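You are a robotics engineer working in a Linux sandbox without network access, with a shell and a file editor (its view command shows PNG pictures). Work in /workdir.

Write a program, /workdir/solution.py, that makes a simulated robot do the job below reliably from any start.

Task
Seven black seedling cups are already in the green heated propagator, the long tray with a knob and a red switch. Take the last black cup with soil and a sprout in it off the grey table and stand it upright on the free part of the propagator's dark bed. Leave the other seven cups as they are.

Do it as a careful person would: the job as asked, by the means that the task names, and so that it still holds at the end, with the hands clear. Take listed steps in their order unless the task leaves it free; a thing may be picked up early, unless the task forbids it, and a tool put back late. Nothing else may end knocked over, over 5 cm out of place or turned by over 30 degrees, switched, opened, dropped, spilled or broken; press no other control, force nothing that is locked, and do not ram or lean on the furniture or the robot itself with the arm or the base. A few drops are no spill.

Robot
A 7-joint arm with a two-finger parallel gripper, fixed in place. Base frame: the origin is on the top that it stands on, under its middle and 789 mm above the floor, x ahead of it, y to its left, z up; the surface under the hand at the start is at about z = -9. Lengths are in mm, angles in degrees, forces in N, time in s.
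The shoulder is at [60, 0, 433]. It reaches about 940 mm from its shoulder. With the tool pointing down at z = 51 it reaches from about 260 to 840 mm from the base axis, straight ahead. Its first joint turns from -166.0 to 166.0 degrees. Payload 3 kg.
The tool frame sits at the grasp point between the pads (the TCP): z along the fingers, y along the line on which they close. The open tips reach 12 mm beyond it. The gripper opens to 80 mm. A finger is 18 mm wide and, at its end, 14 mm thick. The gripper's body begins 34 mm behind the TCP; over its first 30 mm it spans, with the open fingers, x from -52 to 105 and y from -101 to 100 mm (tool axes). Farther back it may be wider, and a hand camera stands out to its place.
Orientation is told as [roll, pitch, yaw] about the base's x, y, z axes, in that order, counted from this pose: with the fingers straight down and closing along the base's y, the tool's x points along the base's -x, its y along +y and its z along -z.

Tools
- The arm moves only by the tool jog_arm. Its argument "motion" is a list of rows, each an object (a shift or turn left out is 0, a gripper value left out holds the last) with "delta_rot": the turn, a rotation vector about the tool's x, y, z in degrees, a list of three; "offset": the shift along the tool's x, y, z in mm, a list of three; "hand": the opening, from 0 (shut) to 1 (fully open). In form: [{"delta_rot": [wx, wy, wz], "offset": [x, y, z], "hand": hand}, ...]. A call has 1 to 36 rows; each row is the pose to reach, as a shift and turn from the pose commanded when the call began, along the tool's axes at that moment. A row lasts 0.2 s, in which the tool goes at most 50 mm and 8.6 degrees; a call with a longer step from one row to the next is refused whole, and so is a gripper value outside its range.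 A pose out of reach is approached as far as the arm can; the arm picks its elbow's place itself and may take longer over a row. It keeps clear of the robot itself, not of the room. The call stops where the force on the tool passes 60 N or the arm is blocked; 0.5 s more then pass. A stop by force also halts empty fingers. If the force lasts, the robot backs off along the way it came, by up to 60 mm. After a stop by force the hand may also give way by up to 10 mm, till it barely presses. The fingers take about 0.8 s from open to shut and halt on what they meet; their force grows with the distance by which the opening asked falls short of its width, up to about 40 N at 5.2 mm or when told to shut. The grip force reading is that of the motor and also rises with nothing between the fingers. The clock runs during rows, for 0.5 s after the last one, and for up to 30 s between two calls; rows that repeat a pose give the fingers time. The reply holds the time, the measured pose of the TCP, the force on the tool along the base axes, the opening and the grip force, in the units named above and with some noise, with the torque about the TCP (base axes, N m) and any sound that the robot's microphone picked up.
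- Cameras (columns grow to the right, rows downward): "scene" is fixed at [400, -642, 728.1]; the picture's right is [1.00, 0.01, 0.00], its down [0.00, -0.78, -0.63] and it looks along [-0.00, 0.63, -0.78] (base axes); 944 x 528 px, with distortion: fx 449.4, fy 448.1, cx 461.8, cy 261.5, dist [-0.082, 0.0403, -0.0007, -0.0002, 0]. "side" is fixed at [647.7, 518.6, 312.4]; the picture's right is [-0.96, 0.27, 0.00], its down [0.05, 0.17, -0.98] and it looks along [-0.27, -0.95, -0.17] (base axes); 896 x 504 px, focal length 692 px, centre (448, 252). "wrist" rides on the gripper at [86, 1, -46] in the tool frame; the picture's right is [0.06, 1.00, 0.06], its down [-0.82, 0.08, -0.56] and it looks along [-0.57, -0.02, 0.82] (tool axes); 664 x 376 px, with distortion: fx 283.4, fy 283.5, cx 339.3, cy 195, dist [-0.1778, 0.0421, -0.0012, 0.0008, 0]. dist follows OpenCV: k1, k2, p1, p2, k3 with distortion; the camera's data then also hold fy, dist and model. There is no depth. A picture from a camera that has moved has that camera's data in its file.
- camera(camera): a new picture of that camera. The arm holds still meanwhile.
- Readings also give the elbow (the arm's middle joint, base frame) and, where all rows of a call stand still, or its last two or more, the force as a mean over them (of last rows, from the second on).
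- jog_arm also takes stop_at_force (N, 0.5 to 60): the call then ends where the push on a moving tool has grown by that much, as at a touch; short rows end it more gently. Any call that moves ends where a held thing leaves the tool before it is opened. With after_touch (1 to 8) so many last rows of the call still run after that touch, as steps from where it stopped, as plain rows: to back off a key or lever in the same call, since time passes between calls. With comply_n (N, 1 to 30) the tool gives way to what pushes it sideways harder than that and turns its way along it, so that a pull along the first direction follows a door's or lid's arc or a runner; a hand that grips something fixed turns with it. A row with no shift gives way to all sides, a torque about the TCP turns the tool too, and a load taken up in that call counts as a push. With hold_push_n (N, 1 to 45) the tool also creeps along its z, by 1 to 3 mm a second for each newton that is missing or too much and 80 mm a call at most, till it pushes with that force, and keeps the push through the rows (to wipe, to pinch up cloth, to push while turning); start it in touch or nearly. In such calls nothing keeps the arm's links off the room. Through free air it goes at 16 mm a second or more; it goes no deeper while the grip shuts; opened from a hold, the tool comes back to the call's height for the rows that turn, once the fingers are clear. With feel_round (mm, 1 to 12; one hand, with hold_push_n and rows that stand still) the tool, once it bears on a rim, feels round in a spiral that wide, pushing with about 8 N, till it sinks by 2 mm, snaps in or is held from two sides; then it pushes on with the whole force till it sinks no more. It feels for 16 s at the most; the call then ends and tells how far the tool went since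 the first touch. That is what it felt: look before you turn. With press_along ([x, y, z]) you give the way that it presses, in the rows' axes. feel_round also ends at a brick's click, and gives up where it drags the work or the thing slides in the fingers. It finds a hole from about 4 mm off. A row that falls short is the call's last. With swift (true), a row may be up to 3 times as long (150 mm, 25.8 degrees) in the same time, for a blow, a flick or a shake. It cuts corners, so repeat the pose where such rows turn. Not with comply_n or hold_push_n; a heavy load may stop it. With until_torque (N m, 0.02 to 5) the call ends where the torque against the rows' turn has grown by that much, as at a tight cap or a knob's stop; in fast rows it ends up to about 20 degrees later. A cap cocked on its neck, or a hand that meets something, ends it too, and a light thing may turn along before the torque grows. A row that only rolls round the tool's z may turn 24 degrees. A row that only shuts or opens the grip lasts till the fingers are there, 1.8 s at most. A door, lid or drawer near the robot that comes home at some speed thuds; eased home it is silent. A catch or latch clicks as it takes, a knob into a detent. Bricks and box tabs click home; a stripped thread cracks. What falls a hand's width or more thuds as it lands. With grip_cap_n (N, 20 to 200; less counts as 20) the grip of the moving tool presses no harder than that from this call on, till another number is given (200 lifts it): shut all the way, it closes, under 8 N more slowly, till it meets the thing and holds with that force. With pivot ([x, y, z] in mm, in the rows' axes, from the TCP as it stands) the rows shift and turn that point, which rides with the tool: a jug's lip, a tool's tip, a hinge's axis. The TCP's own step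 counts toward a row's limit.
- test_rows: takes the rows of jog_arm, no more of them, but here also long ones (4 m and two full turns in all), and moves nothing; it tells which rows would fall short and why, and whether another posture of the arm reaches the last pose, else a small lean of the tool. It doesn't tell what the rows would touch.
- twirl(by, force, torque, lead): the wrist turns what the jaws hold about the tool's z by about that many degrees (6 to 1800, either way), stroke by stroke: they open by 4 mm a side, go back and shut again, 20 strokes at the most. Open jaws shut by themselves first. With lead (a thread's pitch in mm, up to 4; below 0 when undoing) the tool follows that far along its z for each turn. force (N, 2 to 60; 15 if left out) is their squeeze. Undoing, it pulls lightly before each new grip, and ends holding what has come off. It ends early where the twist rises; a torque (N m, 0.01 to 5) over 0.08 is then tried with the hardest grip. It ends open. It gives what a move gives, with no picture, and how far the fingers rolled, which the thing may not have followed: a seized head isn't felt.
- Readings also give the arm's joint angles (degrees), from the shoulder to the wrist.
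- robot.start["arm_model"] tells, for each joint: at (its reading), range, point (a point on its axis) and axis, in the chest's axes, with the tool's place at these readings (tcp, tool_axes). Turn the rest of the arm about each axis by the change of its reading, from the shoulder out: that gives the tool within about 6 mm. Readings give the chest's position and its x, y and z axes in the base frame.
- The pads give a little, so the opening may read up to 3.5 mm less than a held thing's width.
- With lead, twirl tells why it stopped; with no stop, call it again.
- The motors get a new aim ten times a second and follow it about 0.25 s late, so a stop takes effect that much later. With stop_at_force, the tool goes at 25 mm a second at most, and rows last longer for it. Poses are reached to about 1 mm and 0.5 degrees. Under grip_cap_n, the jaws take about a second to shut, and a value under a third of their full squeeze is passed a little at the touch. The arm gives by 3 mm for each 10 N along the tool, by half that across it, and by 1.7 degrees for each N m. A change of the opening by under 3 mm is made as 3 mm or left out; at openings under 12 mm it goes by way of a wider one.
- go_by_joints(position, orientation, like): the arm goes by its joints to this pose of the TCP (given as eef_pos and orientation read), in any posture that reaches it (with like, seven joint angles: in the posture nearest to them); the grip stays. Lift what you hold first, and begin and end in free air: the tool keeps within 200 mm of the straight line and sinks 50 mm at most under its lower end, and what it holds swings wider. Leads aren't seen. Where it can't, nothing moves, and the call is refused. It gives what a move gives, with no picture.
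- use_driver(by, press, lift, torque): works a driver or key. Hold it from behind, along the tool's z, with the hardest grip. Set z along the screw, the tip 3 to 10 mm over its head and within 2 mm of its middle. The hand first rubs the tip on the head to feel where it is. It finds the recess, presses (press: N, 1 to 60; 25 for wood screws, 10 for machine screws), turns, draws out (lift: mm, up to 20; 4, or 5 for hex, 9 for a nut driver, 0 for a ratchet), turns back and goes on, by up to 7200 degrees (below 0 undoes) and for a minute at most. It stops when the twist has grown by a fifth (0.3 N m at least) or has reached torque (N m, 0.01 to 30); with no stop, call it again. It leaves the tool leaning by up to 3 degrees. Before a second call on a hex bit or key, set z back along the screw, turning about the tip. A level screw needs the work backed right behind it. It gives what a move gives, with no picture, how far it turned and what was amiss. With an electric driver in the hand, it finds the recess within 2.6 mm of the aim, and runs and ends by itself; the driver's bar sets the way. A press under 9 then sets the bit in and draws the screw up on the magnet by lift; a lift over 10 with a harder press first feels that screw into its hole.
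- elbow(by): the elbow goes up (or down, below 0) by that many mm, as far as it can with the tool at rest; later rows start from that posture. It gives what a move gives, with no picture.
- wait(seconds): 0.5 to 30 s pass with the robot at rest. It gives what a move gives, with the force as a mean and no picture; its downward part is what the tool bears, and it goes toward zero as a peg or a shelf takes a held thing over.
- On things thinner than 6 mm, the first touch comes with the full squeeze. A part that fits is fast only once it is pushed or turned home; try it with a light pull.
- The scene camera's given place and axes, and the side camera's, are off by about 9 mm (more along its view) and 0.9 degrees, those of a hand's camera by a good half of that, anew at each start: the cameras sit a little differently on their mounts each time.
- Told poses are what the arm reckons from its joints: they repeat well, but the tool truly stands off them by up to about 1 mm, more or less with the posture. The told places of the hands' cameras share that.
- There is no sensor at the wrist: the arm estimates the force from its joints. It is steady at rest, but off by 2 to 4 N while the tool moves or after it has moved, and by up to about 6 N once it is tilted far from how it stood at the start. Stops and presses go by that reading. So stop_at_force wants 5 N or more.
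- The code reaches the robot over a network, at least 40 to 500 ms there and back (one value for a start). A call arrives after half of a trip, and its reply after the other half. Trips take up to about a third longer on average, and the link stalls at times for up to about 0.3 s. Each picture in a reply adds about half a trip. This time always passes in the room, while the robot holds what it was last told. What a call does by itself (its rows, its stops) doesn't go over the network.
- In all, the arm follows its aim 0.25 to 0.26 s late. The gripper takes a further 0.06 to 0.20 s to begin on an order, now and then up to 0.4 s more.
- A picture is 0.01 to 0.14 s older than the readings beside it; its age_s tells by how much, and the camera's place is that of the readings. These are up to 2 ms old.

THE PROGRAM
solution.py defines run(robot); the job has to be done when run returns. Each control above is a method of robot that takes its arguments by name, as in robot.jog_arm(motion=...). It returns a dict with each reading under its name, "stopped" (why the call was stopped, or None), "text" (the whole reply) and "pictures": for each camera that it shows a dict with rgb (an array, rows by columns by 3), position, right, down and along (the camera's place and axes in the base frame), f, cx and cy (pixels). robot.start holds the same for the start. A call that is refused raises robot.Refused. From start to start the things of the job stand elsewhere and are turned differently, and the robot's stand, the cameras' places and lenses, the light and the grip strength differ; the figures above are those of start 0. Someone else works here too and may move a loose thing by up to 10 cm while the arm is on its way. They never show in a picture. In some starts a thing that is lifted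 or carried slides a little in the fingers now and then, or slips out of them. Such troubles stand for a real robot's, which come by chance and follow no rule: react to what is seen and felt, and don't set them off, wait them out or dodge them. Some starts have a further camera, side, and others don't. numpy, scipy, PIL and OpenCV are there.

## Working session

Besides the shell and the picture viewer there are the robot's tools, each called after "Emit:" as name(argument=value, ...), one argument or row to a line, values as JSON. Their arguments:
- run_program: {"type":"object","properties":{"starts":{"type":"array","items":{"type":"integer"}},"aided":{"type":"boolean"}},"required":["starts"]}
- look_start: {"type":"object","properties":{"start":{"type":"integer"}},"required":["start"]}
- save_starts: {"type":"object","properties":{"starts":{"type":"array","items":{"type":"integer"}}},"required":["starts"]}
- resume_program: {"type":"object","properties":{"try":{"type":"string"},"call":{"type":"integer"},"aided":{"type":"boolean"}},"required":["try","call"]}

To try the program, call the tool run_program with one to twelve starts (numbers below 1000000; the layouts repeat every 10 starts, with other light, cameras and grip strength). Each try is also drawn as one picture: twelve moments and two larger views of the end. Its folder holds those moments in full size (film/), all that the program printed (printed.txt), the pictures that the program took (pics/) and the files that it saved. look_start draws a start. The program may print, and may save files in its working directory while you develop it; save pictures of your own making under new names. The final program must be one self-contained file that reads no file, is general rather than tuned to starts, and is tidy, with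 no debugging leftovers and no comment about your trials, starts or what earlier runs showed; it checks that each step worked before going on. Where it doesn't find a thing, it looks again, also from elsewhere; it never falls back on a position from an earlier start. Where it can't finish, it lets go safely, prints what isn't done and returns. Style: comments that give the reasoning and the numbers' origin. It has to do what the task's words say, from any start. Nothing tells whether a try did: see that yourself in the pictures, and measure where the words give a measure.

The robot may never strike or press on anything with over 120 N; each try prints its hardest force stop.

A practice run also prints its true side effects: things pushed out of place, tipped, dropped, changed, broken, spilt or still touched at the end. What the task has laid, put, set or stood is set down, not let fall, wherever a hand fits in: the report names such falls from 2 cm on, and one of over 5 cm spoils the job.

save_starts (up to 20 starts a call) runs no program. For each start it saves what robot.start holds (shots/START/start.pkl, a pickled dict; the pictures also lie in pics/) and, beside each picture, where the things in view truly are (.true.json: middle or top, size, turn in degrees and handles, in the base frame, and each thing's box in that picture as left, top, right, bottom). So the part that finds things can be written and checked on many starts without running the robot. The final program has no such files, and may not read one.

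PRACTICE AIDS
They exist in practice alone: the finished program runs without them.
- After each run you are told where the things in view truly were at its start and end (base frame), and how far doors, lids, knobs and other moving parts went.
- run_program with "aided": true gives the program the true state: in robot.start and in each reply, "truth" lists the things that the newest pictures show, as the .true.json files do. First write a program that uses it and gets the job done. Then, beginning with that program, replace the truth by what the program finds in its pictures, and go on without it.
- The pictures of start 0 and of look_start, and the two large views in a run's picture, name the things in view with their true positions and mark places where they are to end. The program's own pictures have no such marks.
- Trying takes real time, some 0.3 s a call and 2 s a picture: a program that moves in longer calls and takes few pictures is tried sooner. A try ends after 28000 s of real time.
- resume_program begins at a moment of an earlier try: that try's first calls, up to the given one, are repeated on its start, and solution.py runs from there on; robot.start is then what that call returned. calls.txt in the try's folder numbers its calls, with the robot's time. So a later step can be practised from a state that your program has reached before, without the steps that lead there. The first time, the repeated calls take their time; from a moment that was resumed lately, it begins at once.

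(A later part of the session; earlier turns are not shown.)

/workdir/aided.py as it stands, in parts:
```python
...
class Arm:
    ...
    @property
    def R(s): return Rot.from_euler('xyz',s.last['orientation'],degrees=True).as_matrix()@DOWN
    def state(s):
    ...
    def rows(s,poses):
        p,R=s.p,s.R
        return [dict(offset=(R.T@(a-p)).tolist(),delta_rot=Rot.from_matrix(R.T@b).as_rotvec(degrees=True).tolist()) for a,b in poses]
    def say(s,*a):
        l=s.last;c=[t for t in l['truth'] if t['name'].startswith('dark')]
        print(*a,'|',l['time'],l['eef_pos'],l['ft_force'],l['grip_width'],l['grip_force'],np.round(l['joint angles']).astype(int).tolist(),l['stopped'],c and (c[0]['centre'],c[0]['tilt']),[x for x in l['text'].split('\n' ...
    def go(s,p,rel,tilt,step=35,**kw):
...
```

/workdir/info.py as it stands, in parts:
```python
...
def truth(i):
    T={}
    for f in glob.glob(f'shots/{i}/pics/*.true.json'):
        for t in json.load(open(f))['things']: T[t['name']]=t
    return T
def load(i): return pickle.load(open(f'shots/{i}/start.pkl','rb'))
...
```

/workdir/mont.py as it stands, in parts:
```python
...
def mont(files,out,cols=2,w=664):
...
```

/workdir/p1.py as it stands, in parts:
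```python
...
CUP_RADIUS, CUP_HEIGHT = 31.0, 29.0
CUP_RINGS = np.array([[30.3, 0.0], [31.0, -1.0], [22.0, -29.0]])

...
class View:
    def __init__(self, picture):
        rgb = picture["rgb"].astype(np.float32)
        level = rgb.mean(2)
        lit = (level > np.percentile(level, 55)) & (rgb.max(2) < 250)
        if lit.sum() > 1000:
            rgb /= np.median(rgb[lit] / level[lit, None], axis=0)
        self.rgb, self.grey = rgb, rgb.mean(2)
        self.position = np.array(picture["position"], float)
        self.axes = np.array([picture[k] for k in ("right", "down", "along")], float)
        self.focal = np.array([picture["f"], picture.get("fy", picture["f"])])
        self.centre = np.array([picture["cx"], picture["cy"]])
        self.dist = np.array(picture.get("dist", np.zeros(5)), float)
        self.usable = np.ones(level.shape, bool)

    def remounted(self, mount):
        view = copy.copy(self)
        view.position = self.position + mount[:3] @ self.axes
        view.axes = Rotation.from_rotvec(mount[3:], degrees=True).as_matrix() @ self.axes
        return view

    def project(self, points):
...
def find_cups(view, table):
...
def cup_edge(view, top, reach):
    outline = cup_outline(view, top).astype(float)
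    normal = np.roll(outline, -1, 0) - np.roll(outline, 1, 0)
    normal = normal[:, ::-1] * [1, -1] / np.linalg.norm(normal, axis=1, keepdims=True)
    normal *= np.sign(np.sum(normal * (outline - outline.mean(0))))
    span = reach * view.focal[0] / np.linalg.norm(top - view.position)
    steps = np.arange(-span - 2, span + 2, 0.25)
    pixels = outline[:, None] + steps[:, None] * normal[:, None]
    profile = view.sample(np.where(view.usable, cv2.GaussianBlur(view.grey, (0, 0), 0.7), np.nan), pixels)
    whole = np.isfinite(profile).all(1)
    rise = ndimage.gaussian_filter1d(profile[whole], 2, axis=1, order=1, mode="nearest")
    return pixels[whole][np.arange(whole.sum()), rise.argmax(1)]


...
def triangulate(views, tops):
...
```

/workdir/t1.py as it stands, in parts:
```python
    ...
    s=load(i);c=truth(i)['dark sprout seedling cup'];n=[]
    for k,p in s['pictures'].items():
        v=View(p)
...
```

View /workdir/pics/a.png

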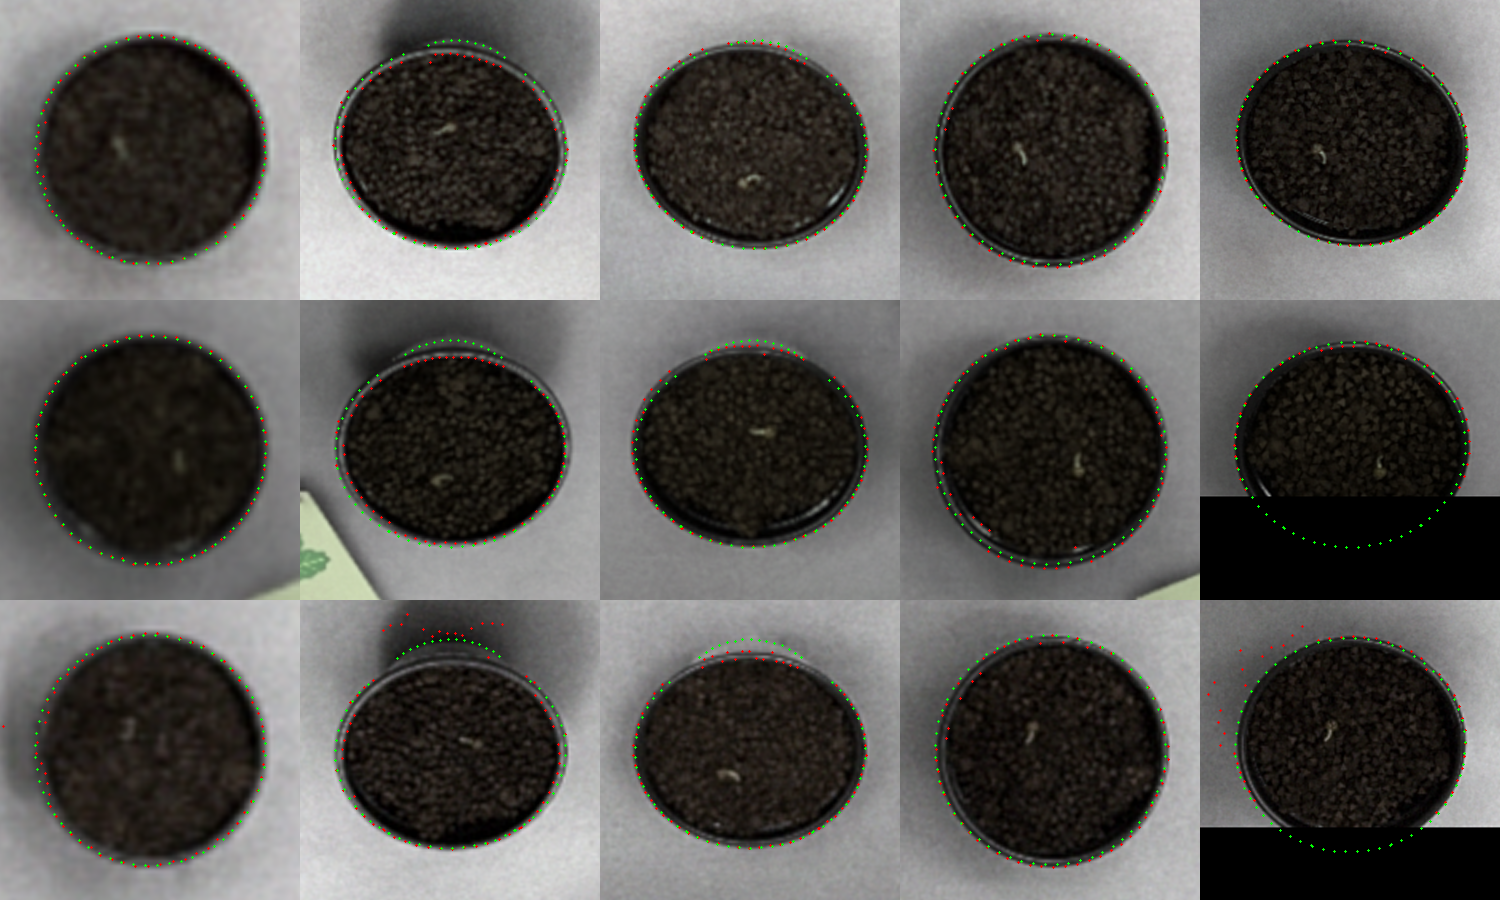

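```bash
cd /workdir; python3 - <<'E'
s=open('p1.py').read()
s=s.replace("[22.0, -29.0]","[20.0, -29.0]")
s=s.replace('''    return pixels[whole][np.arange(whole.sum()), rise.argmax(1)]''','''    rise -= np.maximum(np.median(rise, axis=1, keepdims=True), 0)
    peaks = (rise == ndimage.maximum_filter1d(rise, 5, axis=1)) & (rise > 0.4 * rise.max(1, keepdims=True))
    return pixels[whole][np.arange(whole.sum()), (peaks * np.arange(len(steps))).argmax(1)]''')
open('p1.py','w').write(s)
E
python3 t1.py | tail -12 | cut -c1-130; cat > t3.py <<'E'
from p1 import *;from info import *;from mont import mont
def calib(i,run='006'):
    L=pickle.load(open(f'runs/{run}_start{i}/log.pkl','rb'));c=truth(i)['dark sprout seedling cup'];true=np.r_[c['centre'][:2],c['foot_top_z'][1]]
    V=[View(L[k]) for k in ['survey','v1','v2','v0','pre']];F=[min(find_cups(v,-5),key=lambda f:np.linalg.norm(f[1]-true)) for v in V]
    x,r,E=triangulate(V,[f[1] for f in F]);return L,x
def green(v):
    r,g,b=cv2.split(cv2.GaussianBlur(v.rgb,(0,0),1.2))
    return (g-r)/(r+g+b+15), (g-b)/(r+g+b+15)
if __name__=='__main__':
  out=[]
  for i,k in [(0,'after'),(16,'after'),(9,'tray'),(17,'tray'),(2,'over')]:
    L,x=calib(i);v=View(L[k]).remounted(x[4:]);b=truth(i)['propagator bed'];a=np.radians(b['yaw'])
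    X,Y=np.meshgrid(np.arange(-200,280,.8),np.arange(140,-140,-.8))
    P=np.array(b['top'])+np.stack([X*np.cos(a)-Y*np.sin(a),X*np.sin(a)+Y*np.cos(a),X*0+26],-1)
    uv=v.project(P).astype(np.float32)
    im=cv2.remap((255*(np.clip(v.rgb[...,::-1],0,255)/255)**.55).astype(np.uint8),uv[...,0],uv[...,1],1)
    for xx in range(-200,280,20):
        for y in range(-140,140,20): cv2.circle(im,(int((xx+200)/.8),int((140-y)/.8)),2 if xx%100==0 and y%100==0 else 0,(0,0,255),-1)
    out.append(im)
    for g in green(v): out.append(cv2.applyColorMap(cv2.remap(np.clip(g*1000+50,0,255).astype(np.uint8),uv[...,0],uv[...,1],1),cv2.COLORMAP_JET))
  mont(out,'pics/a.png',3,600)
E
python3 t3.py
```

```text
0 [-0.29 -0.28 -0.49] [-0.33 -0.49  0.26] [ 0.98 -1.43 -2.89 -4.42 -0.34 -0.36 -0.14] [0.57 0.29 0.42 0.26 0.67] [0.12 0.12 0.12 0
1 [-0.33  0.24 -1.28] [-0.26  0.35 -0.87] [ 0.99 -5.96  3.99  3.55  0.21  0.15  0.08] [0.39 0.15 0.15 0.18 0.14] [0.13 0.13 0.13 0
2 [ 0.13  0.05 -0.49] [ 0.19  0.08 -0.56] [0.99 3.83 2.95 4.01 0.16 0.08 0.1 ] [0.39 0.29 0.24 0.18 0.1 ] [0.11 0.11 0.11 0.11 0.1
3 [ 0.28 -0.89  0.28] [ 0.26 -0.76 -0.05] [ 0.98  1.9  -4.29 -9.42  0.05  0.46  0.03] [0.44 0.27 0.19 0.33 0.25] [0.15 0.15 0.16 0
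4 [1.22 0.69 0.45] [1.22 0.69 0.14] [ 0.98  6.03 -1.45  3.69  0.03 -0.6  -0.04] [0.22 0.24 0.39 0.31 0.5 ] [0.11 0.13 0.12 0.14 0.
15 [ 0.2  -0.5   0.95] [ 0.25 -0.47  0.84] [ 0.98  4.3   0.72  0.15 -0.13  0.37 -0.01] [0.4  0.29 0.15 0.2  0.08] [0.13 0.14 0.14 
16 [-0.31 -0.09  1.44] [-0.33 -0.03  0.46] [ 0.98 -1.02 -2.85 -6.91 -0.31  0.24  0.16] [0.31 0.29 0.16 0.34 0.36] [0.11 0.11 0.12 
17 [-0.27 -0.18 -1.63] [-0.22 -0.01 -0.9 ] [ 0.98 -1.46  2.76  0.42 -0.18  0.35  0.  ] [0.49 0.2  0.26 0.18 0.19] [0.11 0.12 0.11 
8 [-0.79 -0.61 -0.79] [-0.76 -0.54 -0.7 ] [ 0.99 -0.89 -0.65 -4.04 -0.32  0.16  0.1 ] [0.19 0.15 0.12 0.09 0.09] [0.12 0.13 0.13 0
9 [-0.39  0.1   0.15] [-0.35  0.03 -0.09] [ 0.99  1.02 -1.21  8.23  0.42 -0.39 -0.28] [0.25 0.54 0.16 0.21 0.2 ] [0.13 0.13 0.13 0
10 [ 0.11 -0.13 -0.43] [ 0.11 -0.12 -0.58] [ 0.99 -2.28 -2.97  5.39  0.34  0.06  0.02] [0.34 0.22 0.25 0.27 0.32] [0.1  0.12 0.11 
11 [-0.12 -0.25 -0.18] [ 0.02 -0.08  0.45] [ 0.97  2.9   3.61 -0.63  0.49  0.33  0.09] [0.26 0.22 0.33 0.21 0.37] [0.14 0.14 0.14 
```

View /workdir/pics/a.png

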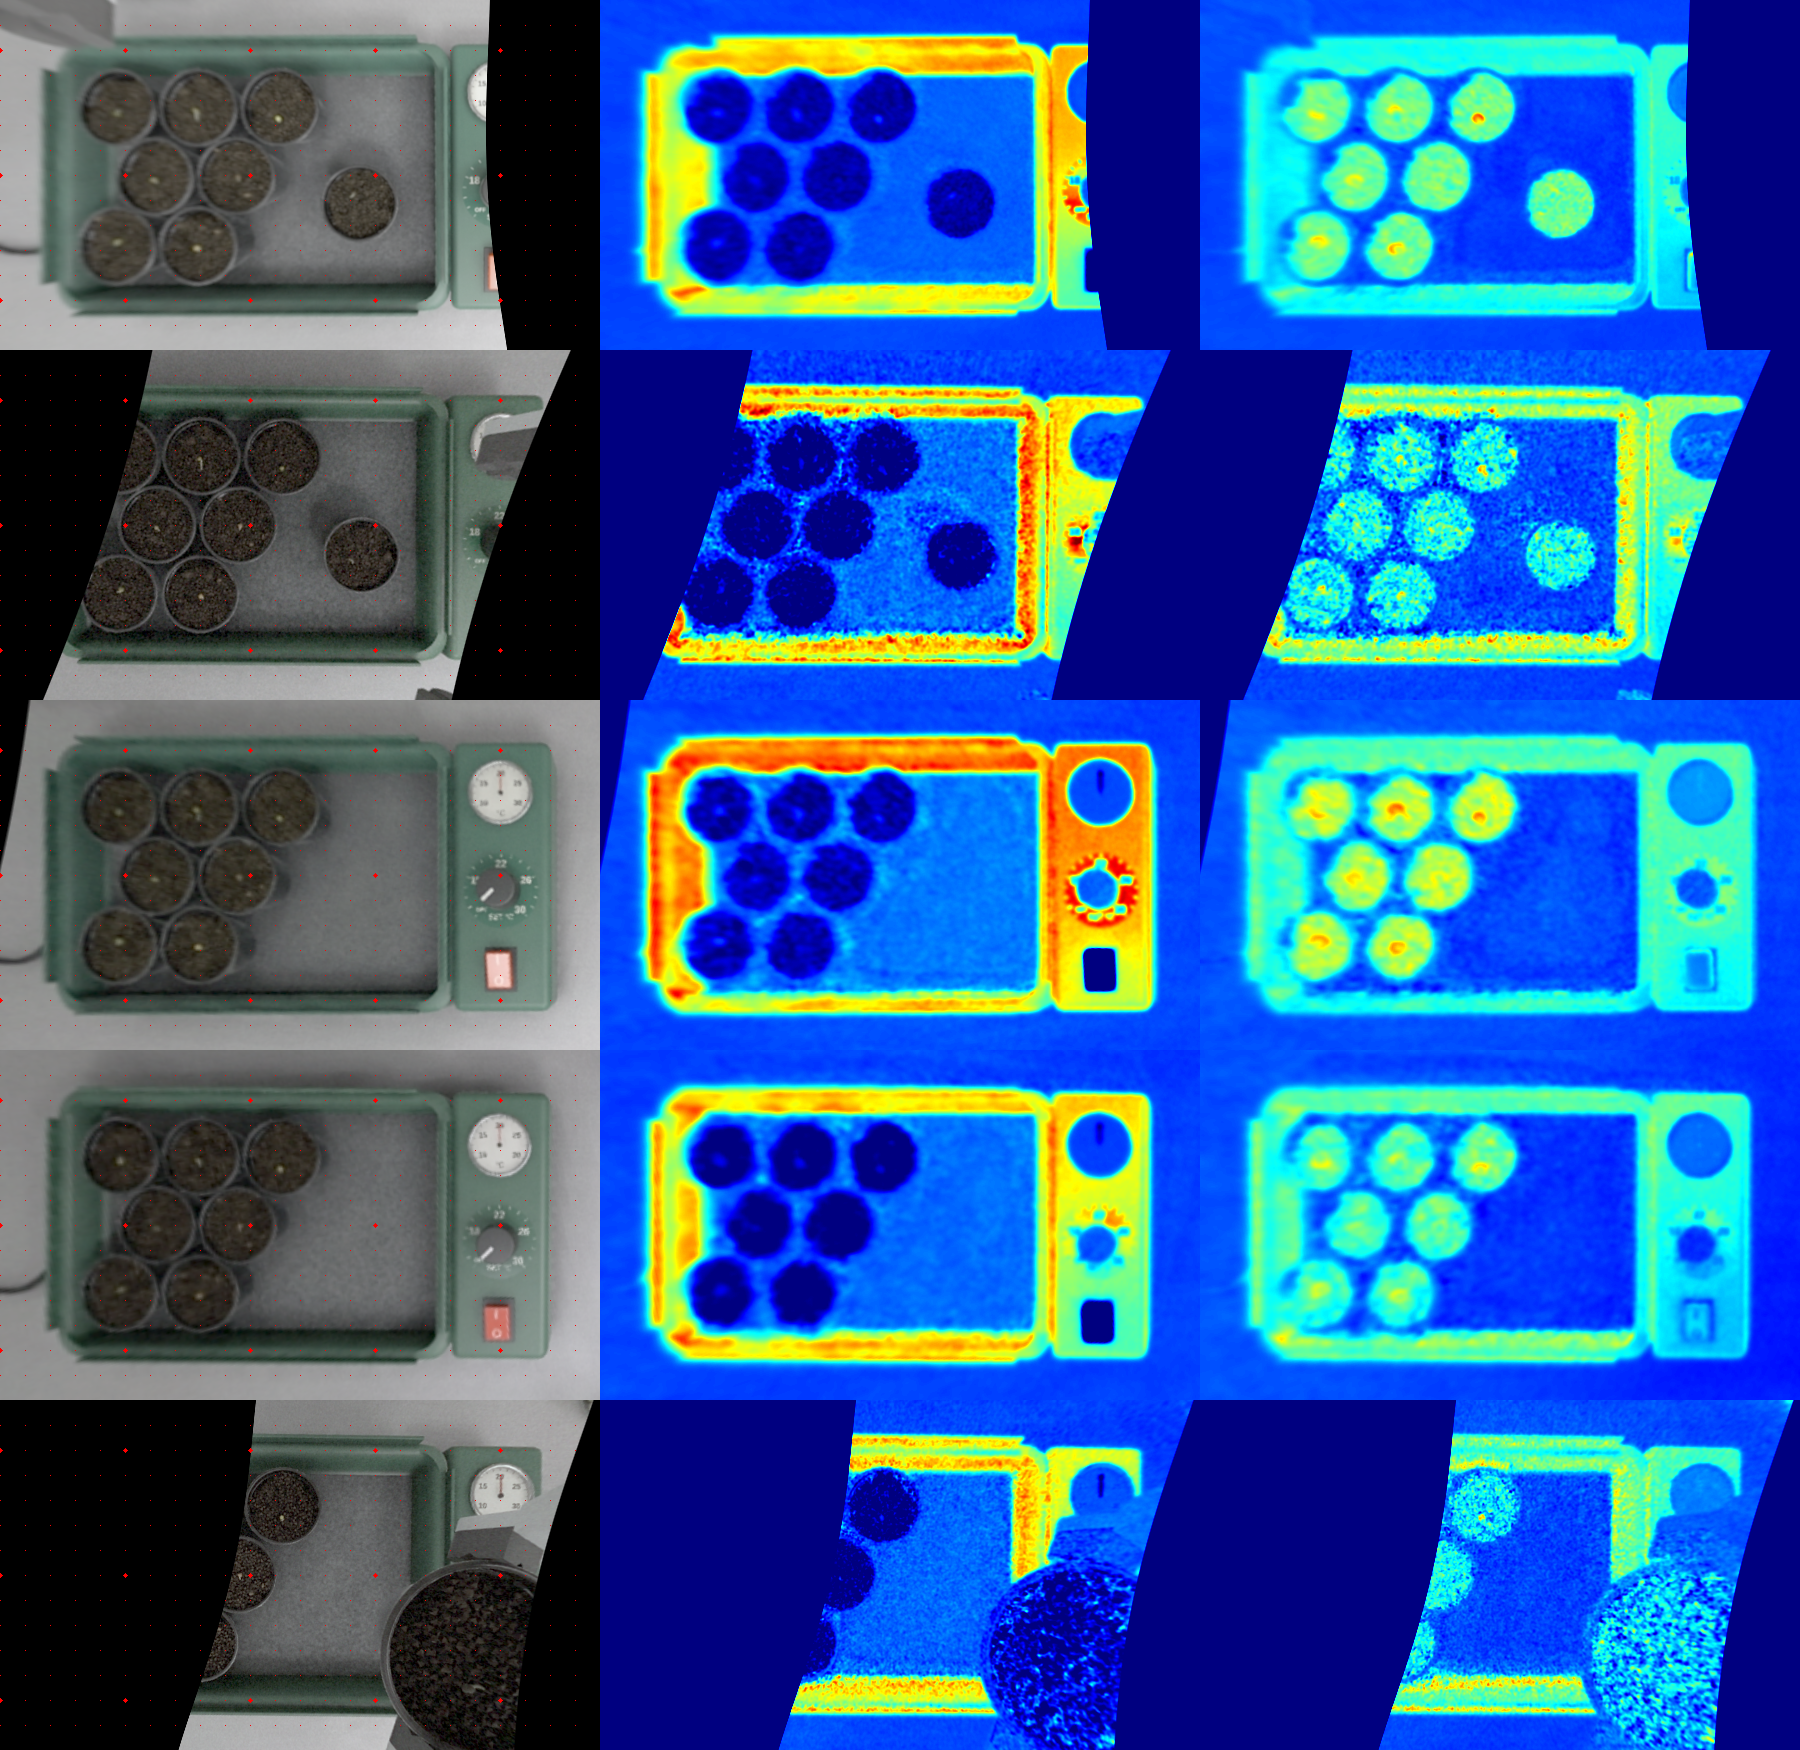

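```bash
cd /workdir; cat > solution.py <<'E'
"""Stand the last seedling cup on the free part of the propagator's bed.

The fixed cameras only say where to look; all measures come from the hand camera.
1. Find the green tray and fit its outline.
2. Find the black cup that holds soil, and triangulate it from several sides. That also
   gives the table's height and the error of the hand camera's mount.
3. Find the cups in the tray and choose the roomiest free spot within reach.
4. Take the cup lightly across its rim. The hand leans about the line on which the fingers
   close, as the bed may lie beyond the reach of an upright hand; it keeps that lean and
   turns only about the vertical while it carries, so the cup stays level.
5. Set the cup down by touch, let go, and see that it stands there.

Lengths are in mm, angles in degrees, forces in N.
"""
import copy
from collections import namedtuple

import cv2
import numpy as np
from scipy import ndimage
from scipy.optimize import least_squares
from scipy.spatial import cKDTree
from scipy.spatial.transform import Rotation

UP = np.array([0.0, 0.0, 1.0])

# The robot, from its description and from side views of it.
SHOULDER = np.array([60.0, 0.0, 0.0])       # foot of the first joint's axis
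TOOL_DOWN = np.diag([-1.0, 1.0, -1.0])      # the tool's axes at orientation 0, 0, 0
FULL_OPENING = 80.0
HAND_BOXES = [((-22, -101, -105), (22, 101, -34)),    # body, in tool axes
              ((-52, -20, -92), (-22, 20, -54)),      # box on its back
              ((72, -18, -78), (108, 18, -40))]       # camera
STAND_PLATE = ((-210, -150, 100), (150, 220, 100))    # the plate under the arm, in base axes
INNER_RADIUS = 330.0    # paths keep this far from the shoulder's axis, clear of that plate

# Nominal shapes. Their places, heights and scales are measured anew in each run.
TABLE_GUESS = -5.0      # the robot stands on the table, give or take a centimetre
CUP_RADIUS, CUP_HEIGHT = 31.0, 29.0
CUP_RINGS = np.array([[29.8, 0.0], [30.5, -1.0], [20.0, -29.0]])    # outline: radius, z from top
BED_HEIGHT, RIM_HEIGHT = 22.0, 48.0         # over the table
# Tray axes: origin in the bed's middle, x towards the controls. Boxes are x0, x1, half width.
TRAY_BODY, TRAY_MOUTH, TRAY_BED = (-160, 240, 108), (-147, 147, 95), (-140, 140, 90)
TRAY_KNOB, KNOB_RADIUS = np.array([200.0, -12.0]), 18.0    # the highest part of the tray
CUPS_IN_TRAY = 7
TALL = 105.0            # jars, beakers and pots on the table are up to 10 cm high
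LOOK_HEIGHT = 330.0     # the fingers pass over the fan (29 cm), the tallest thing there

# (red - blue) / (red + green + blue): black plastic is under 0.05, soil 0.10 to 0.19,
# and brown paper over 0.24.
SOIL_BROWN = (0.06, 0.22)

GRIP_DEPTH = 6.0        # TCP under the rim: the rim lies on the pads, the hand clears the tray
SQUEEZE = 6.0           # asking this much under the cup's width gives 10 to 15 N
TOUCH_FORCE = 6.0       # just over the error of the force reading on a moving arm

# A pose of the hand. At turn 0 its camera is on the shoulder's side, at 180 on the far side;
# lean raises the camera's side. Joint 7 allows turns from about -110 to 200.
Pose = namedtuple("Pose", "point turn lean")
Cup = namedtuple("Cup", "top size")


class Unfinished(Exception):
    """The job can't be brought to its end; the text says why."""


# ---------------------------------------------------------------- geometry

def heading(degrees):
    a = np.radians(degrees)
    return np.stack([np.cos(a), np.sin(a), np.zeros_like(a)], -1)


def polar(point):
    """Radius and bearing of a point about the shoulder's axis."""
    x, y = (point - SHOULDER)[..., :2].T
    return np.hypot(x, y), np.degrees(np.arctan2(y, x))


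def from_polar(radius, bearing, z):
    return SHOULDER + radius * heading(bearing) + z * UP


def at_z(point, z):
    return np.array([point[0], point[1], z])


def apart(a, b):
    """Level distance."""
    return np.linalg.norm(np.asarray(a)[..., :2] - np.asarray(b)[..., :2], axis=-1)


def square(half, step):
    """A level grid about the origin: rows go along y, columns along x."""
    x, y = np.meshgrid(*[np.arange(-half, half + step / 2, step)] * 2)
    return np.stack([x, y, np.zeros_like(x)], -1)


def box_points(low, high):
    """Points that fill a box, 10 mm apart at most."""
    spans = [np.linspace(a, b, int(np.ceil((b - a) / 10)) + 1) for a, b in zip(low, high)]
    return np.stack(np.meshgrid(*spans), -1).reshape(-1, 3)


def tool_axes(pose):
    angles = [0, pose.lean, polar(pose.point)[1] + pose.turn]
    return Rotation.from_euler("xyz", angles, degrees=True).as_matrix() @ TOOL_DOWN


def path(start, goal, step, turn_step=7.0):
    """Evenly spaced poses on the straight line, bent out where it passes near the robot."""
    (r0, bearing0), (r1, bearing1) = polar(start.point), polar(goal.point)
    corners = [start.point, goal.point]
    if abs(bearing1 - bearing0) > 120:      # a line this wide might pass behind the robot
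        corners.insert(1, from_polar(INNER_RADIUS, (bearing0 + bearing1) / 2,
                                     (start.point[2] + goal.point[2]) / 2))
    line = np.concatenate([np.linspace(a, b, 100) for a, b in zip(corners, corners[1:])])
    radius, bearing = polar(line)
    line += np.maximum(min(INNER_RADIUS, r0, r1) - radius, 0)[:, None] * heading(bearing)
    gone = np.r_[0, np.cumsum(np.linalg.norm(np.diff(line, axis=0), axis=1) + 1e-9)]
    count = int(np.ceil(gone[-1] / step))
    while True:
        poses = [Pose(np.array([np.interp(t * gone[-1], gone, c) for c in line.T]),
                      start.turn + t * (goal.turn - start.turn),
                      start.lean + t * (goal.lean - start.lean))
                 for t in np.linspace(0, 1, count + 1)]
        turns = Rotation.from_matrix([tool_axes(p) for p in poses])
        if np.degrees((turns[:-1].inv() * turns[1:]).magnitude().max()) <= turn_step:
            return poses[1:]
        count += 1


# ---------------------------------------------------------------- pictures

class View:
    """A picture with its colour cast removed, and the camera that took it."""

    def __init__(self, picture):
        rgb = picture["rgb"].astype(np.float32)
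        level = rgb.mean(2)
        # The brighter half of any picture here is mostly grey: table, walls and robot.
        lit = (level > np.percentile(level, 55)) & (rgb.max(2) < 250)
        if lit.sum() > 1000:
            rgb /= np.median(rgb[lit] / level[lit, None], axis=0)
        self.grey = rgb.mean(2)
        r, g, b = cv2.split(cv2.GaussianBlur(rgb, (0, 0), 1.2))
        total = r + g + b + 12      # the offset keeps the grain of black parts from counting
        self.brown = (r - b) / total
        # The tray's green leans to blue, unlike leaves and peas: its green exceeds its red
        # by 0.10 to 0.15 of the total, that of the grey bed by 0.02.
        self.green = np.clip(((g - r) / total - 0.035) / 0.05, 0, 1) * (g > b) * (self.brown < 0.01)
        self.usable = np.ones(level.shape, bool)    # False where the hand is in the way
        self.position = np.array(picture["position"], float)
        self.axes = np.array([picture[k] for k in ("right", "down", "along")], float)
        self.focal = np.array([picture["f"], picture.get("fy", picture["f"])])
        self.centre = np.array([picture["cx"], picture["cy"]])
        self.dist = np.array(picture.get("dist", np.zeros(5)), float)

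    def remounted(self, mount):
        """This view with its camera shifted by mount[:3] and turned by mount[3:], in its axes."""
        view = copy.copy(self)
        view.position = self.position + mount[:3] @ self.axes
        view.axes = Rotation.from_rotvec(mount[3:], degrees=True).as_matrix() @ self.axes
        return view

    def pixels(self):
        return np.dstack(np.indices(self.grey.shape)[::-1])

    def project(self, points):
        q = (np.asarray(points, float) - self.position) @ self.axes.T
        depth = np.maximum(q[..., 2], 1e-3)
        x, y = q[..., 0] / depth, q[..., 1] / depth
        k1, k2, p1, p2, k3 = self.dist
        r2 = x * x + y * y
        radial = 1 + r2 * (k1 + r2 * (k2 + r2 * k3))
        bent = np.stack([x * radial + 2 * p1 * x * y + p2 * (r2 + 2 * x * x),
                         y * radial + 2 * p2 * x * y + p1 * (r2 + 2 * y * y)], -1)
        # The lens model doesn't hold far outside the picture.
        return np.where(r2[..., None] < 4, bent * self.focal + self.centre, -1e4)

    def rays(self, pixels):
        bent = (np.asarray(pixels, float) - self.centre) / self.focal
        flat = cv2.undistortPointsIter(bent.reshape(-1, 1, 2), np.eye(3), self.dist, None, None,
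                                       (cv2.TERM_CRITERIA_COUNT, 20, 0))
        return flat.reshape(bent.shape) @ self.axes[:2] + self.axes[2]

    def at_height(self, rays, z):
        """Where rays from the camera meet the level z; rising rays end far away."""
        return self.position + rays * (z - self.position[2]) / np.minimum(rays[..., 2:], -1e-3)

    def sample(self, image, pixels):
        """Values of one of this view's images; NaN where the view shows nothing."""
        image = np.where(self.usable, image, np.nan).astype(np.float32)
        return ndimage.map_coordinates(image, [pixels[..., 1], pixels[..., 0]], order=1, cval=np.nan)

    def at(self, image, points):
        return self.sample(image, self.project(points))


# ---------------------------------------------------------------- the cup on the table

def cup_outline(view, top):
    ring = heading(np.arange(0, 360, 6))
    points = np.concatenate([top + radius * ring + z * UP for radius, z in CUP_RINGS])
    return cv2.convexHull(view.project(points).astype(np.float32))[:, 0]


def holds_soil(view, top):
    brown = view.at(view.brown, top - 3 * UP + square(13, 1))
    return np.isfinite(brown).mean() > 0.3 and SOIL_BROWN[0] < np.nanmean(brown) < SOIL_BROWN[1]


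def soil_cups(view, table):
    """Dark blobs with a standing cup's outline and soil in them: (match, top), best first."""
    found = []
    smooth = cv2.GaussianBlur(view.grey, (0, 0), 1.0)
    for level in np.geomspace(14, 120, 14):     # one of these parts the cup from its shadow
        dark = ((smooth < level) & view.usable).astype(np.uint8)
        for contour in cv2.findContours(dark, cv2.RETR_LIST, cv2.CHAIN_APPROX_SIMPLE)[0]:
            area = -cv2.contourArea(contour, oriented=True)     # below 0 for a hole
            if area < 80:
                continue
            hull = cv2.convexHull(contour).astype(np.float32)
            m = cv2.moments(hull)
            ray = view.rays(np.array([m["m10"], m["m01"]]) / m["m00"])
            # The cup flares, so its outline's middle lies at about 0.7 of its height.
            top = view.at_height(ray, table + 0.7 * CUP_HEIGHT) + 0.3 * CUP_HEIGHT * UP
            outline = cup_outline(view, top)
            if len(outline) < 3 or polar(top)[0] > 950:
                continue
            shared = cv2.intersectConvexConvex(hull, outline)[0]
            match = shared / (m["m00"] + cv2.contourArea(outline) - shared) * area / m["m00"]
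            if match > 0.65:
                found.append((match, top))
    cups = []
    for match, top in sorted(found, key=lambda f: -f[0]):
        if all(apart(top, other) > CUP_RADIUS for _, other in cups):
            cups.append((match, top))
    return [(match, top) for match, top in cups if holds_soil(view, top)]


def cup_edge(view, top):
    """Pixels on the cup's edge, sought within 4 mm of its expected outline."""
    outline = cup_outline(view, top).astype(float)
    tangent = np.roll(outline, -1, 0) - np.roll(outline, 1, 0)
    normal = tangent[:, ::-1] * [1, -1] / np.linalg.norm(tangent, axis=1, keepdims=True)
    normal *= np.sign(np.sum(normal * (outline - outline.mean(0))))
    span = 2 + 4 * view.focal[0] / np.linalg.norm(top - view.position)
    steps = np.arange(-span, span, 0.25)
    pixels = outline[:, None] + steps[:, None] * normal[:, None]
    profiles = view.sample(cv2.GaussianBlur(view.grey, (0, 0), 0.7), pixels)
    whole = np.isfinite(profiles).all(1)
    rise = ndimage.gaussian_filter1d(profiles[whole], 2, axis=1, order=1, mode="nearest")
    rise -= np.maximum(np.median(rise, axis=1, keepdims=True), 0)   # a shadow's soft slope
    # The rim glints, so the edge is the outermost sharp rise, not always the strongest.
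    peaks = ((rise == ndimage.maximum_filter1d(rise, 5, axis=1))
             & (rise > 0.4 * rise.max(1, keepdims=True)))
    return pixels[whole][np.arange(whole.sum()), (peaks * np.arange(len(steps))).argmax(1)]


def edge_misses(view, edge, cup):
    """By how much the ray of each edge pixel passes outside the cup."""
    rays = view.rays(edge)
    rings = cup.size * np.concatenate([CUP_RINGS[:1], np.linspace(*CUP_RINGS[1:], 12)])
    return np.min([apart(view.at_height(rays, cup.top[2] + z), cup.top) - radius
                   for radius, z in rings], axis=0)


def triangulate(views, tops):
    """The cup and the camera's mount error that explain all views; None if they disagree."""
    edges = [cup_edge(view, top) for view, top in zip(views, tops)]
    if min(map(len, edges)) < 25:
        return None
    spread = np.array([3, 3, 4, 0.35, 0.35, 0.35])      # the mount's stated error, per axis

    def misses(x):
        return [edge_misses(v.remounted(x[4:]), e, Cup(x[:3], x[3])) for v, e in zip(views, edges)]

    # The pull of the mount towards its told place weighs as much as 20 edge points.
    x = least_squares(lambda x: np.concatenate(misses(x) + [0.3 * x[4:] / spread] * 20),
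                      np.r_[np.mean(tops, 0), 1, np.zeros(6)],
                      loss="soft_l1", f_scale=0.4, x_scale="jac").x
    worst = max(np.median(np.abs(m)) for m in misses(x))
    if worst > 1.0 or abs(x[3] - 1) > 0.12 or np.abs(x[4:] / spread).max() > 5:
        return None
    return Cup(x[:3], x[3]), x[4:]


def centred_cup(view, cup):
    """The cup's place trimmed in a close view; None if it doesn't stand there any more."""
    edge = cup_edge(view, cup.top)
    if len(edge) < 20 or not holds_soil(view, cup.top):
        return None
    fit = least_squares(lambda d: edge_misses(view, edge, Cup(cup.top + np.r_[d, 0], cup.size)),
                        np.zeros(2), loss="soft_l1", f_scale=0.4)
    if np.median(np.abs(fit.fun)) > 1.0 or np.hypot(*fit.x) > 3:
        return None
    return Cup(cup.top + np.r_[fit.x, 0], cup.size)


def tall_things(views, top, table):
    """Places (x, y) round the cup where something stands that the hand's body could meet.

    Two views, laid flat on the table, agree on all that lies flat and differ on all that
    stands up. A point in the air is taken where both see it against such a difference.
    """
    half, step = 360, 2
    grid = at_z(top, table) + square(half, step)
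    flats = [np.log(v.at(cv2.GaussianBlur(v.grey, (0, 0), 1.0), grid) + 15) for v in views]
    seen = np.isfinite(flats[0] + flats[1])
    a, b = (np.where(seen, flat, 0) for flat in flats)
    # Exposure, sheen and the arm's shadow differ smoothly between the views.
    a = a - ndimage.gaussian_filter(a - b, 10) / (ndimage.gaussian_filter(1.0 * seen, 10) + 1e-6)
    # A line in one view counts only if the other has none within 2 mm.
    change = np.max([np.maximum(p - ndimage.maximum_filter(q, 3), ndimage.minimum_filter(q, 3) - p)
                     for p, q in ((a, b), (b, a))], axis=0)
    raised = (change > 0.04) & ndimage.binary_erosion(seen, iterations=2)
    raised = ndimage.binary_fill_holes(ndimage.gaussian_filter(1.0 * raised, 2) > 0.12)
    near = square(200, 4).reshape(-1, 3)
    near = near[apart(near, 0 * UP) > CUP_RADIUS + 20]
    taken = np.zeros(len(near), bool)
    for height in (75, 85, 95):     # lower things pass under most of the hand
        points = at_z(top, table + height) + near
        cells = [((v.at_height(points - v.position, table) - top)[:, 1::-1] + half) / step for v in views]
        taken |= np.all([ndimage.map_coordinates(raised, c.T, order=0) for c in cells], axis=0)
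    return (top + near[taken])[:, :2]


def crowding(pose, things, table):
    """How much the things intrude on a 30 mm margin round the hand's low parts."""
    hand = np.concatenate([box_points(*box) for box in HAND_BOXES]) @ tool_axes(pose).T + pose.point
    gaps = cKDTree(hand[hand[:, 2] < table + TALL + 10, :2]).query(things)[0]
    return np.sum(np.maximum(1 - gaps / 30, 0) ** 2)


# ---------------------------------------------------------------- the propagator

class Tray(namedtuple("Tray", "x y yaw size table")):
    def local(self, points):
        """Base points in the axes of the tray at its nominal size."""
        axes = heading(np.array([self.yaw, self.yaw + 90]))[:, :2]
        return (points[..., :2] - [self.x, self.y]) @ axes.T / self.size

    def world(self, xy, height):
        axes = heading(np.array([self.yaw, self.yaw + 90]))
        return np.array([self.x, self.y, self.table]) + self.size * (np.asarray(xy) @ axes + height * UP)

    def depth_in(self, box, points):
        """How far points lie inside one of the tray's boxes (below 0: outside)."""
        x, y = np.moveaxis(self.local(points), -1, 0)
        return self.size * np.min([x - box[0], box[1] - x, box[2] - np.abs(y)], axis=0)

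    @property
    def middle(self):
        return self.world([np.mean(TRAY_BODY[:2]), 0], RIM_HEIGHT)


def green_patches(view, table):
    """Patches of the tray's colour within reach: (area in mm2, place)."""
    mask = ndimage.binary_closing((view.green > 0.5) & view.usable, iterations=2)
    _, _, stats, middles = cv2.connectedComponentsWithStats(mask.astype(np.uint8))
    places = view.at_height(view.rays(np.nan_to_num(middles)), table + 0.7 * RIM_HEIGHT)
    areas = stats[:, cv2.CC_STAT_AREA] * ((places - view.position) @ view.axes[2] / view.focal[0]) ** 2
    return [(a, p) for a, p in zip(areas[1:], places[1:]) if a > 2500 and 200 < polar(p)[0] < 1200]


def match_tray(view, near, table):
    """The tray's rough pose: the best match of its green frame, at any turn, round a place."""
    grid = at_z(near, table + RIM_HEIGHT) + square(550, 5)
    green = np.nan_to_num(view.at(view.green, grid) - 0.25)
    patch = square(280, 5)
    matches = []
    for yaw in range(0, 360, 4):
        tray = Tray(0, 0, yaw, 1, table)
        body = tray.depth_in(TRAY_BODY, patch)
        frame = (body > 0) & (tray.depth_in(TRAY_BED, patch) < 0)
        template = np.where(frame, 1, -0.5 * (body > -20)).astype(np.float32)
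        _, score, _, (column, row) = cv2.minMaxLoc(cv2.matchTemplate(green, template, cv2.TM_CCORR))
        matches.append((score, *grid[row + len(patch) // 2, column + len(patch) // 2, :2], yaw))
    return Tray(*max(matches)[1:], 1.0, table)


def fit_tray(view, tray, scale=True):
    """Refine the pose so that the tray's walls cover the green pixels; None if they don't."""
    # Soil is left out, since the cups hide parts of the walls.
    chosen = (view.usable & (view.brown < 0.03))[::2, ::2]
    rays, green = view.rays(view.pixels()[::2, ::2])[chosen], view.green[::2, ::2][chosen]
    near = tray.depth_in(TRAY_BODY, view.at_height(rays, tray.table + RIM_HEIGHT)) > -60
    rays, green = rays[near], green[near]
    if green.sum() < 200:
        return None
    free = 4 if scale else 3

    def drawn(x, blur):
        t = Tray(*x, *tray[free:])
        rim, bed, foot = (view.at_height(rays, t.table + t.size * z) for z in (RIM_HEIGHT, BED_HEIGHT, 6))
        body = np.max([t.depth_in(TRAY_BODY, level) for level in (rim, bed, foot)], axis=0)
        well = np.minimum(t.depth_in(TRAY_MOUTH, rim), t.depth_in(TRAY_BED, bed))
        return 0.5 + 0.5 * np.tanh(np.minimum(body, -well) / blur)

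    x = np.array(tray[:free], float)
    for blur in (8, 2.5):
        x = least_squares(lambda x: drawn(x, blur) - green, x, x_scale="jac", max_nfev=15).x
    model, seen = drawn(x, 1) > 0.5, green > 0.5
    fitted = Tray(*x, *tray[free:])
    # The dials and the switch take up a tenth or so of the frame.
    if (model & seen).sum() < 0.6 * (model | seen).sum() or abs(fitted.size - 1) > 0.15:
        return None
    return fitted


def share_in_view(view, tray):
    points = tray.world(square(240, 10)[..., :2], RIM_HEIGHT)
    return np.isfinite(view.at(view.grey, points[tray.depth_in(TRAY_BODY, points) > 0])).mean()


def cups_on_bed(view, tray):
    """Tops of the cups that stand in the tray. Black on dark grey hardly shows; soil does."""
    grid = tray.world(square(180, 1.5)[..., :2], BED_HEIGHT + CUP_HEIGHT - 4)
    soil = np.nan_to_num(np.clip(view.at(view.brown, grid) / SOIL_BROWN[0], 0, 1))
    radius = apart(square(30, 1.5), 0 * UP)
    disc, rim = radius < 25, (radius > 28) & (radius < 31)
    score = cv2.filter2D(soil, -1, disc / disc.sum() - 0.5 * rim / rim.sum())
    score[tray.depth_in(TRAY_MOUTH, grid) < CUP_RADIUS - 10] = 0
    tops = []
    while score.max() > 0.55:
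        top = grid[np.unravel_index(score.argmax(), score.shape)] + 4 * UP
        tops.append(top)
        score[apart(grid, top) < 1.7 * CUP_RADIUS] = 0
    return np.reshape(tops, (-1, 3))


def room_on_bed(tray, others, points, yaw):
    """The least gap left round a cup and the hand that holds it at each of these places."""
    ahead, across = heading(yaw), heading(yaw + 90)
    # An opened finger, as two circles: it spans 37 to 51 mm out and, leaning, 30 mm in width.
    circles = [(0 * UP, CUP_RADIUS)] + [(a * ahead + b * across, 11) for a in (-7, 7) for b in (-44, 44)]
    gaps = []
    for offset, radius in circles:
        gaps.append(tray.depth_in(TRAY_BED, points + offset) - radius)
        gaps += [apart(points + offset, other) - radius - CUP_RADIUS for other in others]
    # The low edge of the leaning hand's body passes over the rim, but not over the knob.
    knob = tray.world(TRAY_KNOB, 0)
    gaps += [apart(points + 35 * ahead + b * across, knob) - KNOB_RADIUS - 15 for b in range(-90, 91, 30)]
    return np.min(gaps, axis=0)


def choose_spot(tray, others):
    """The hand's pose that stands the cup with the most room round it."""
    points = tray.world(square(110, 2)[..., :2].reshape(-1, 2), BED_HEIGHT) + (CUP_HEIGHT - GRIP_DEPTH) * UP
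    radius, bearing = polar(points)
    # By the links' lengths, fingers that point back by 20 degrees reach 710 mm, and fingers
    # that point away reach 837 mm at 20 degrees and 850 mm at 28. More lean gains little and
    # brings the hand's body within 10 mm of the tray's rim.
    options = []
    for twist in (0, -15, 15):
        turn = np.where(radius < 680, 0, 180) + twist
        room = room_on_bed(tray, others, points, bearing + turn)
        score = room - 0.5 * np.maximum(radius - 830, 0) - 0.1 * abs(twist)
        score[(room < 4) | (radius > 846)] = -np.inf
        best = score.argmax()
        options.append((score[best], Pose(points[best], turn[best], np.interp(radius[best], [780, 830], [20, 28]))))
    score, spot = max(options, key=lambda option: option[0])
    if not np.isfinite(score):
        raise Unfinished("the bed has no free spot within reach")
    return spot


# ---------------------------------------------------------------- the arm

class Arm:
    def __init__(self, robot):
        self.robot, self.reading = robot, robot.start
        picture = robot.start["pictures"].get("wrist") or robot.camera(camera="wrist")["pictures"]["wrist"]
        view = View(picture)
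        # The hand camera's place, line of sight and pixel rays in tool axes.
        self.eye = (view.position - self.point) @ self.axes
        self.gaze = view.axes[2] @ self.axes
        self.sight = view.rays(view.pixels()) @ self.axes

    @property
    def point(self):
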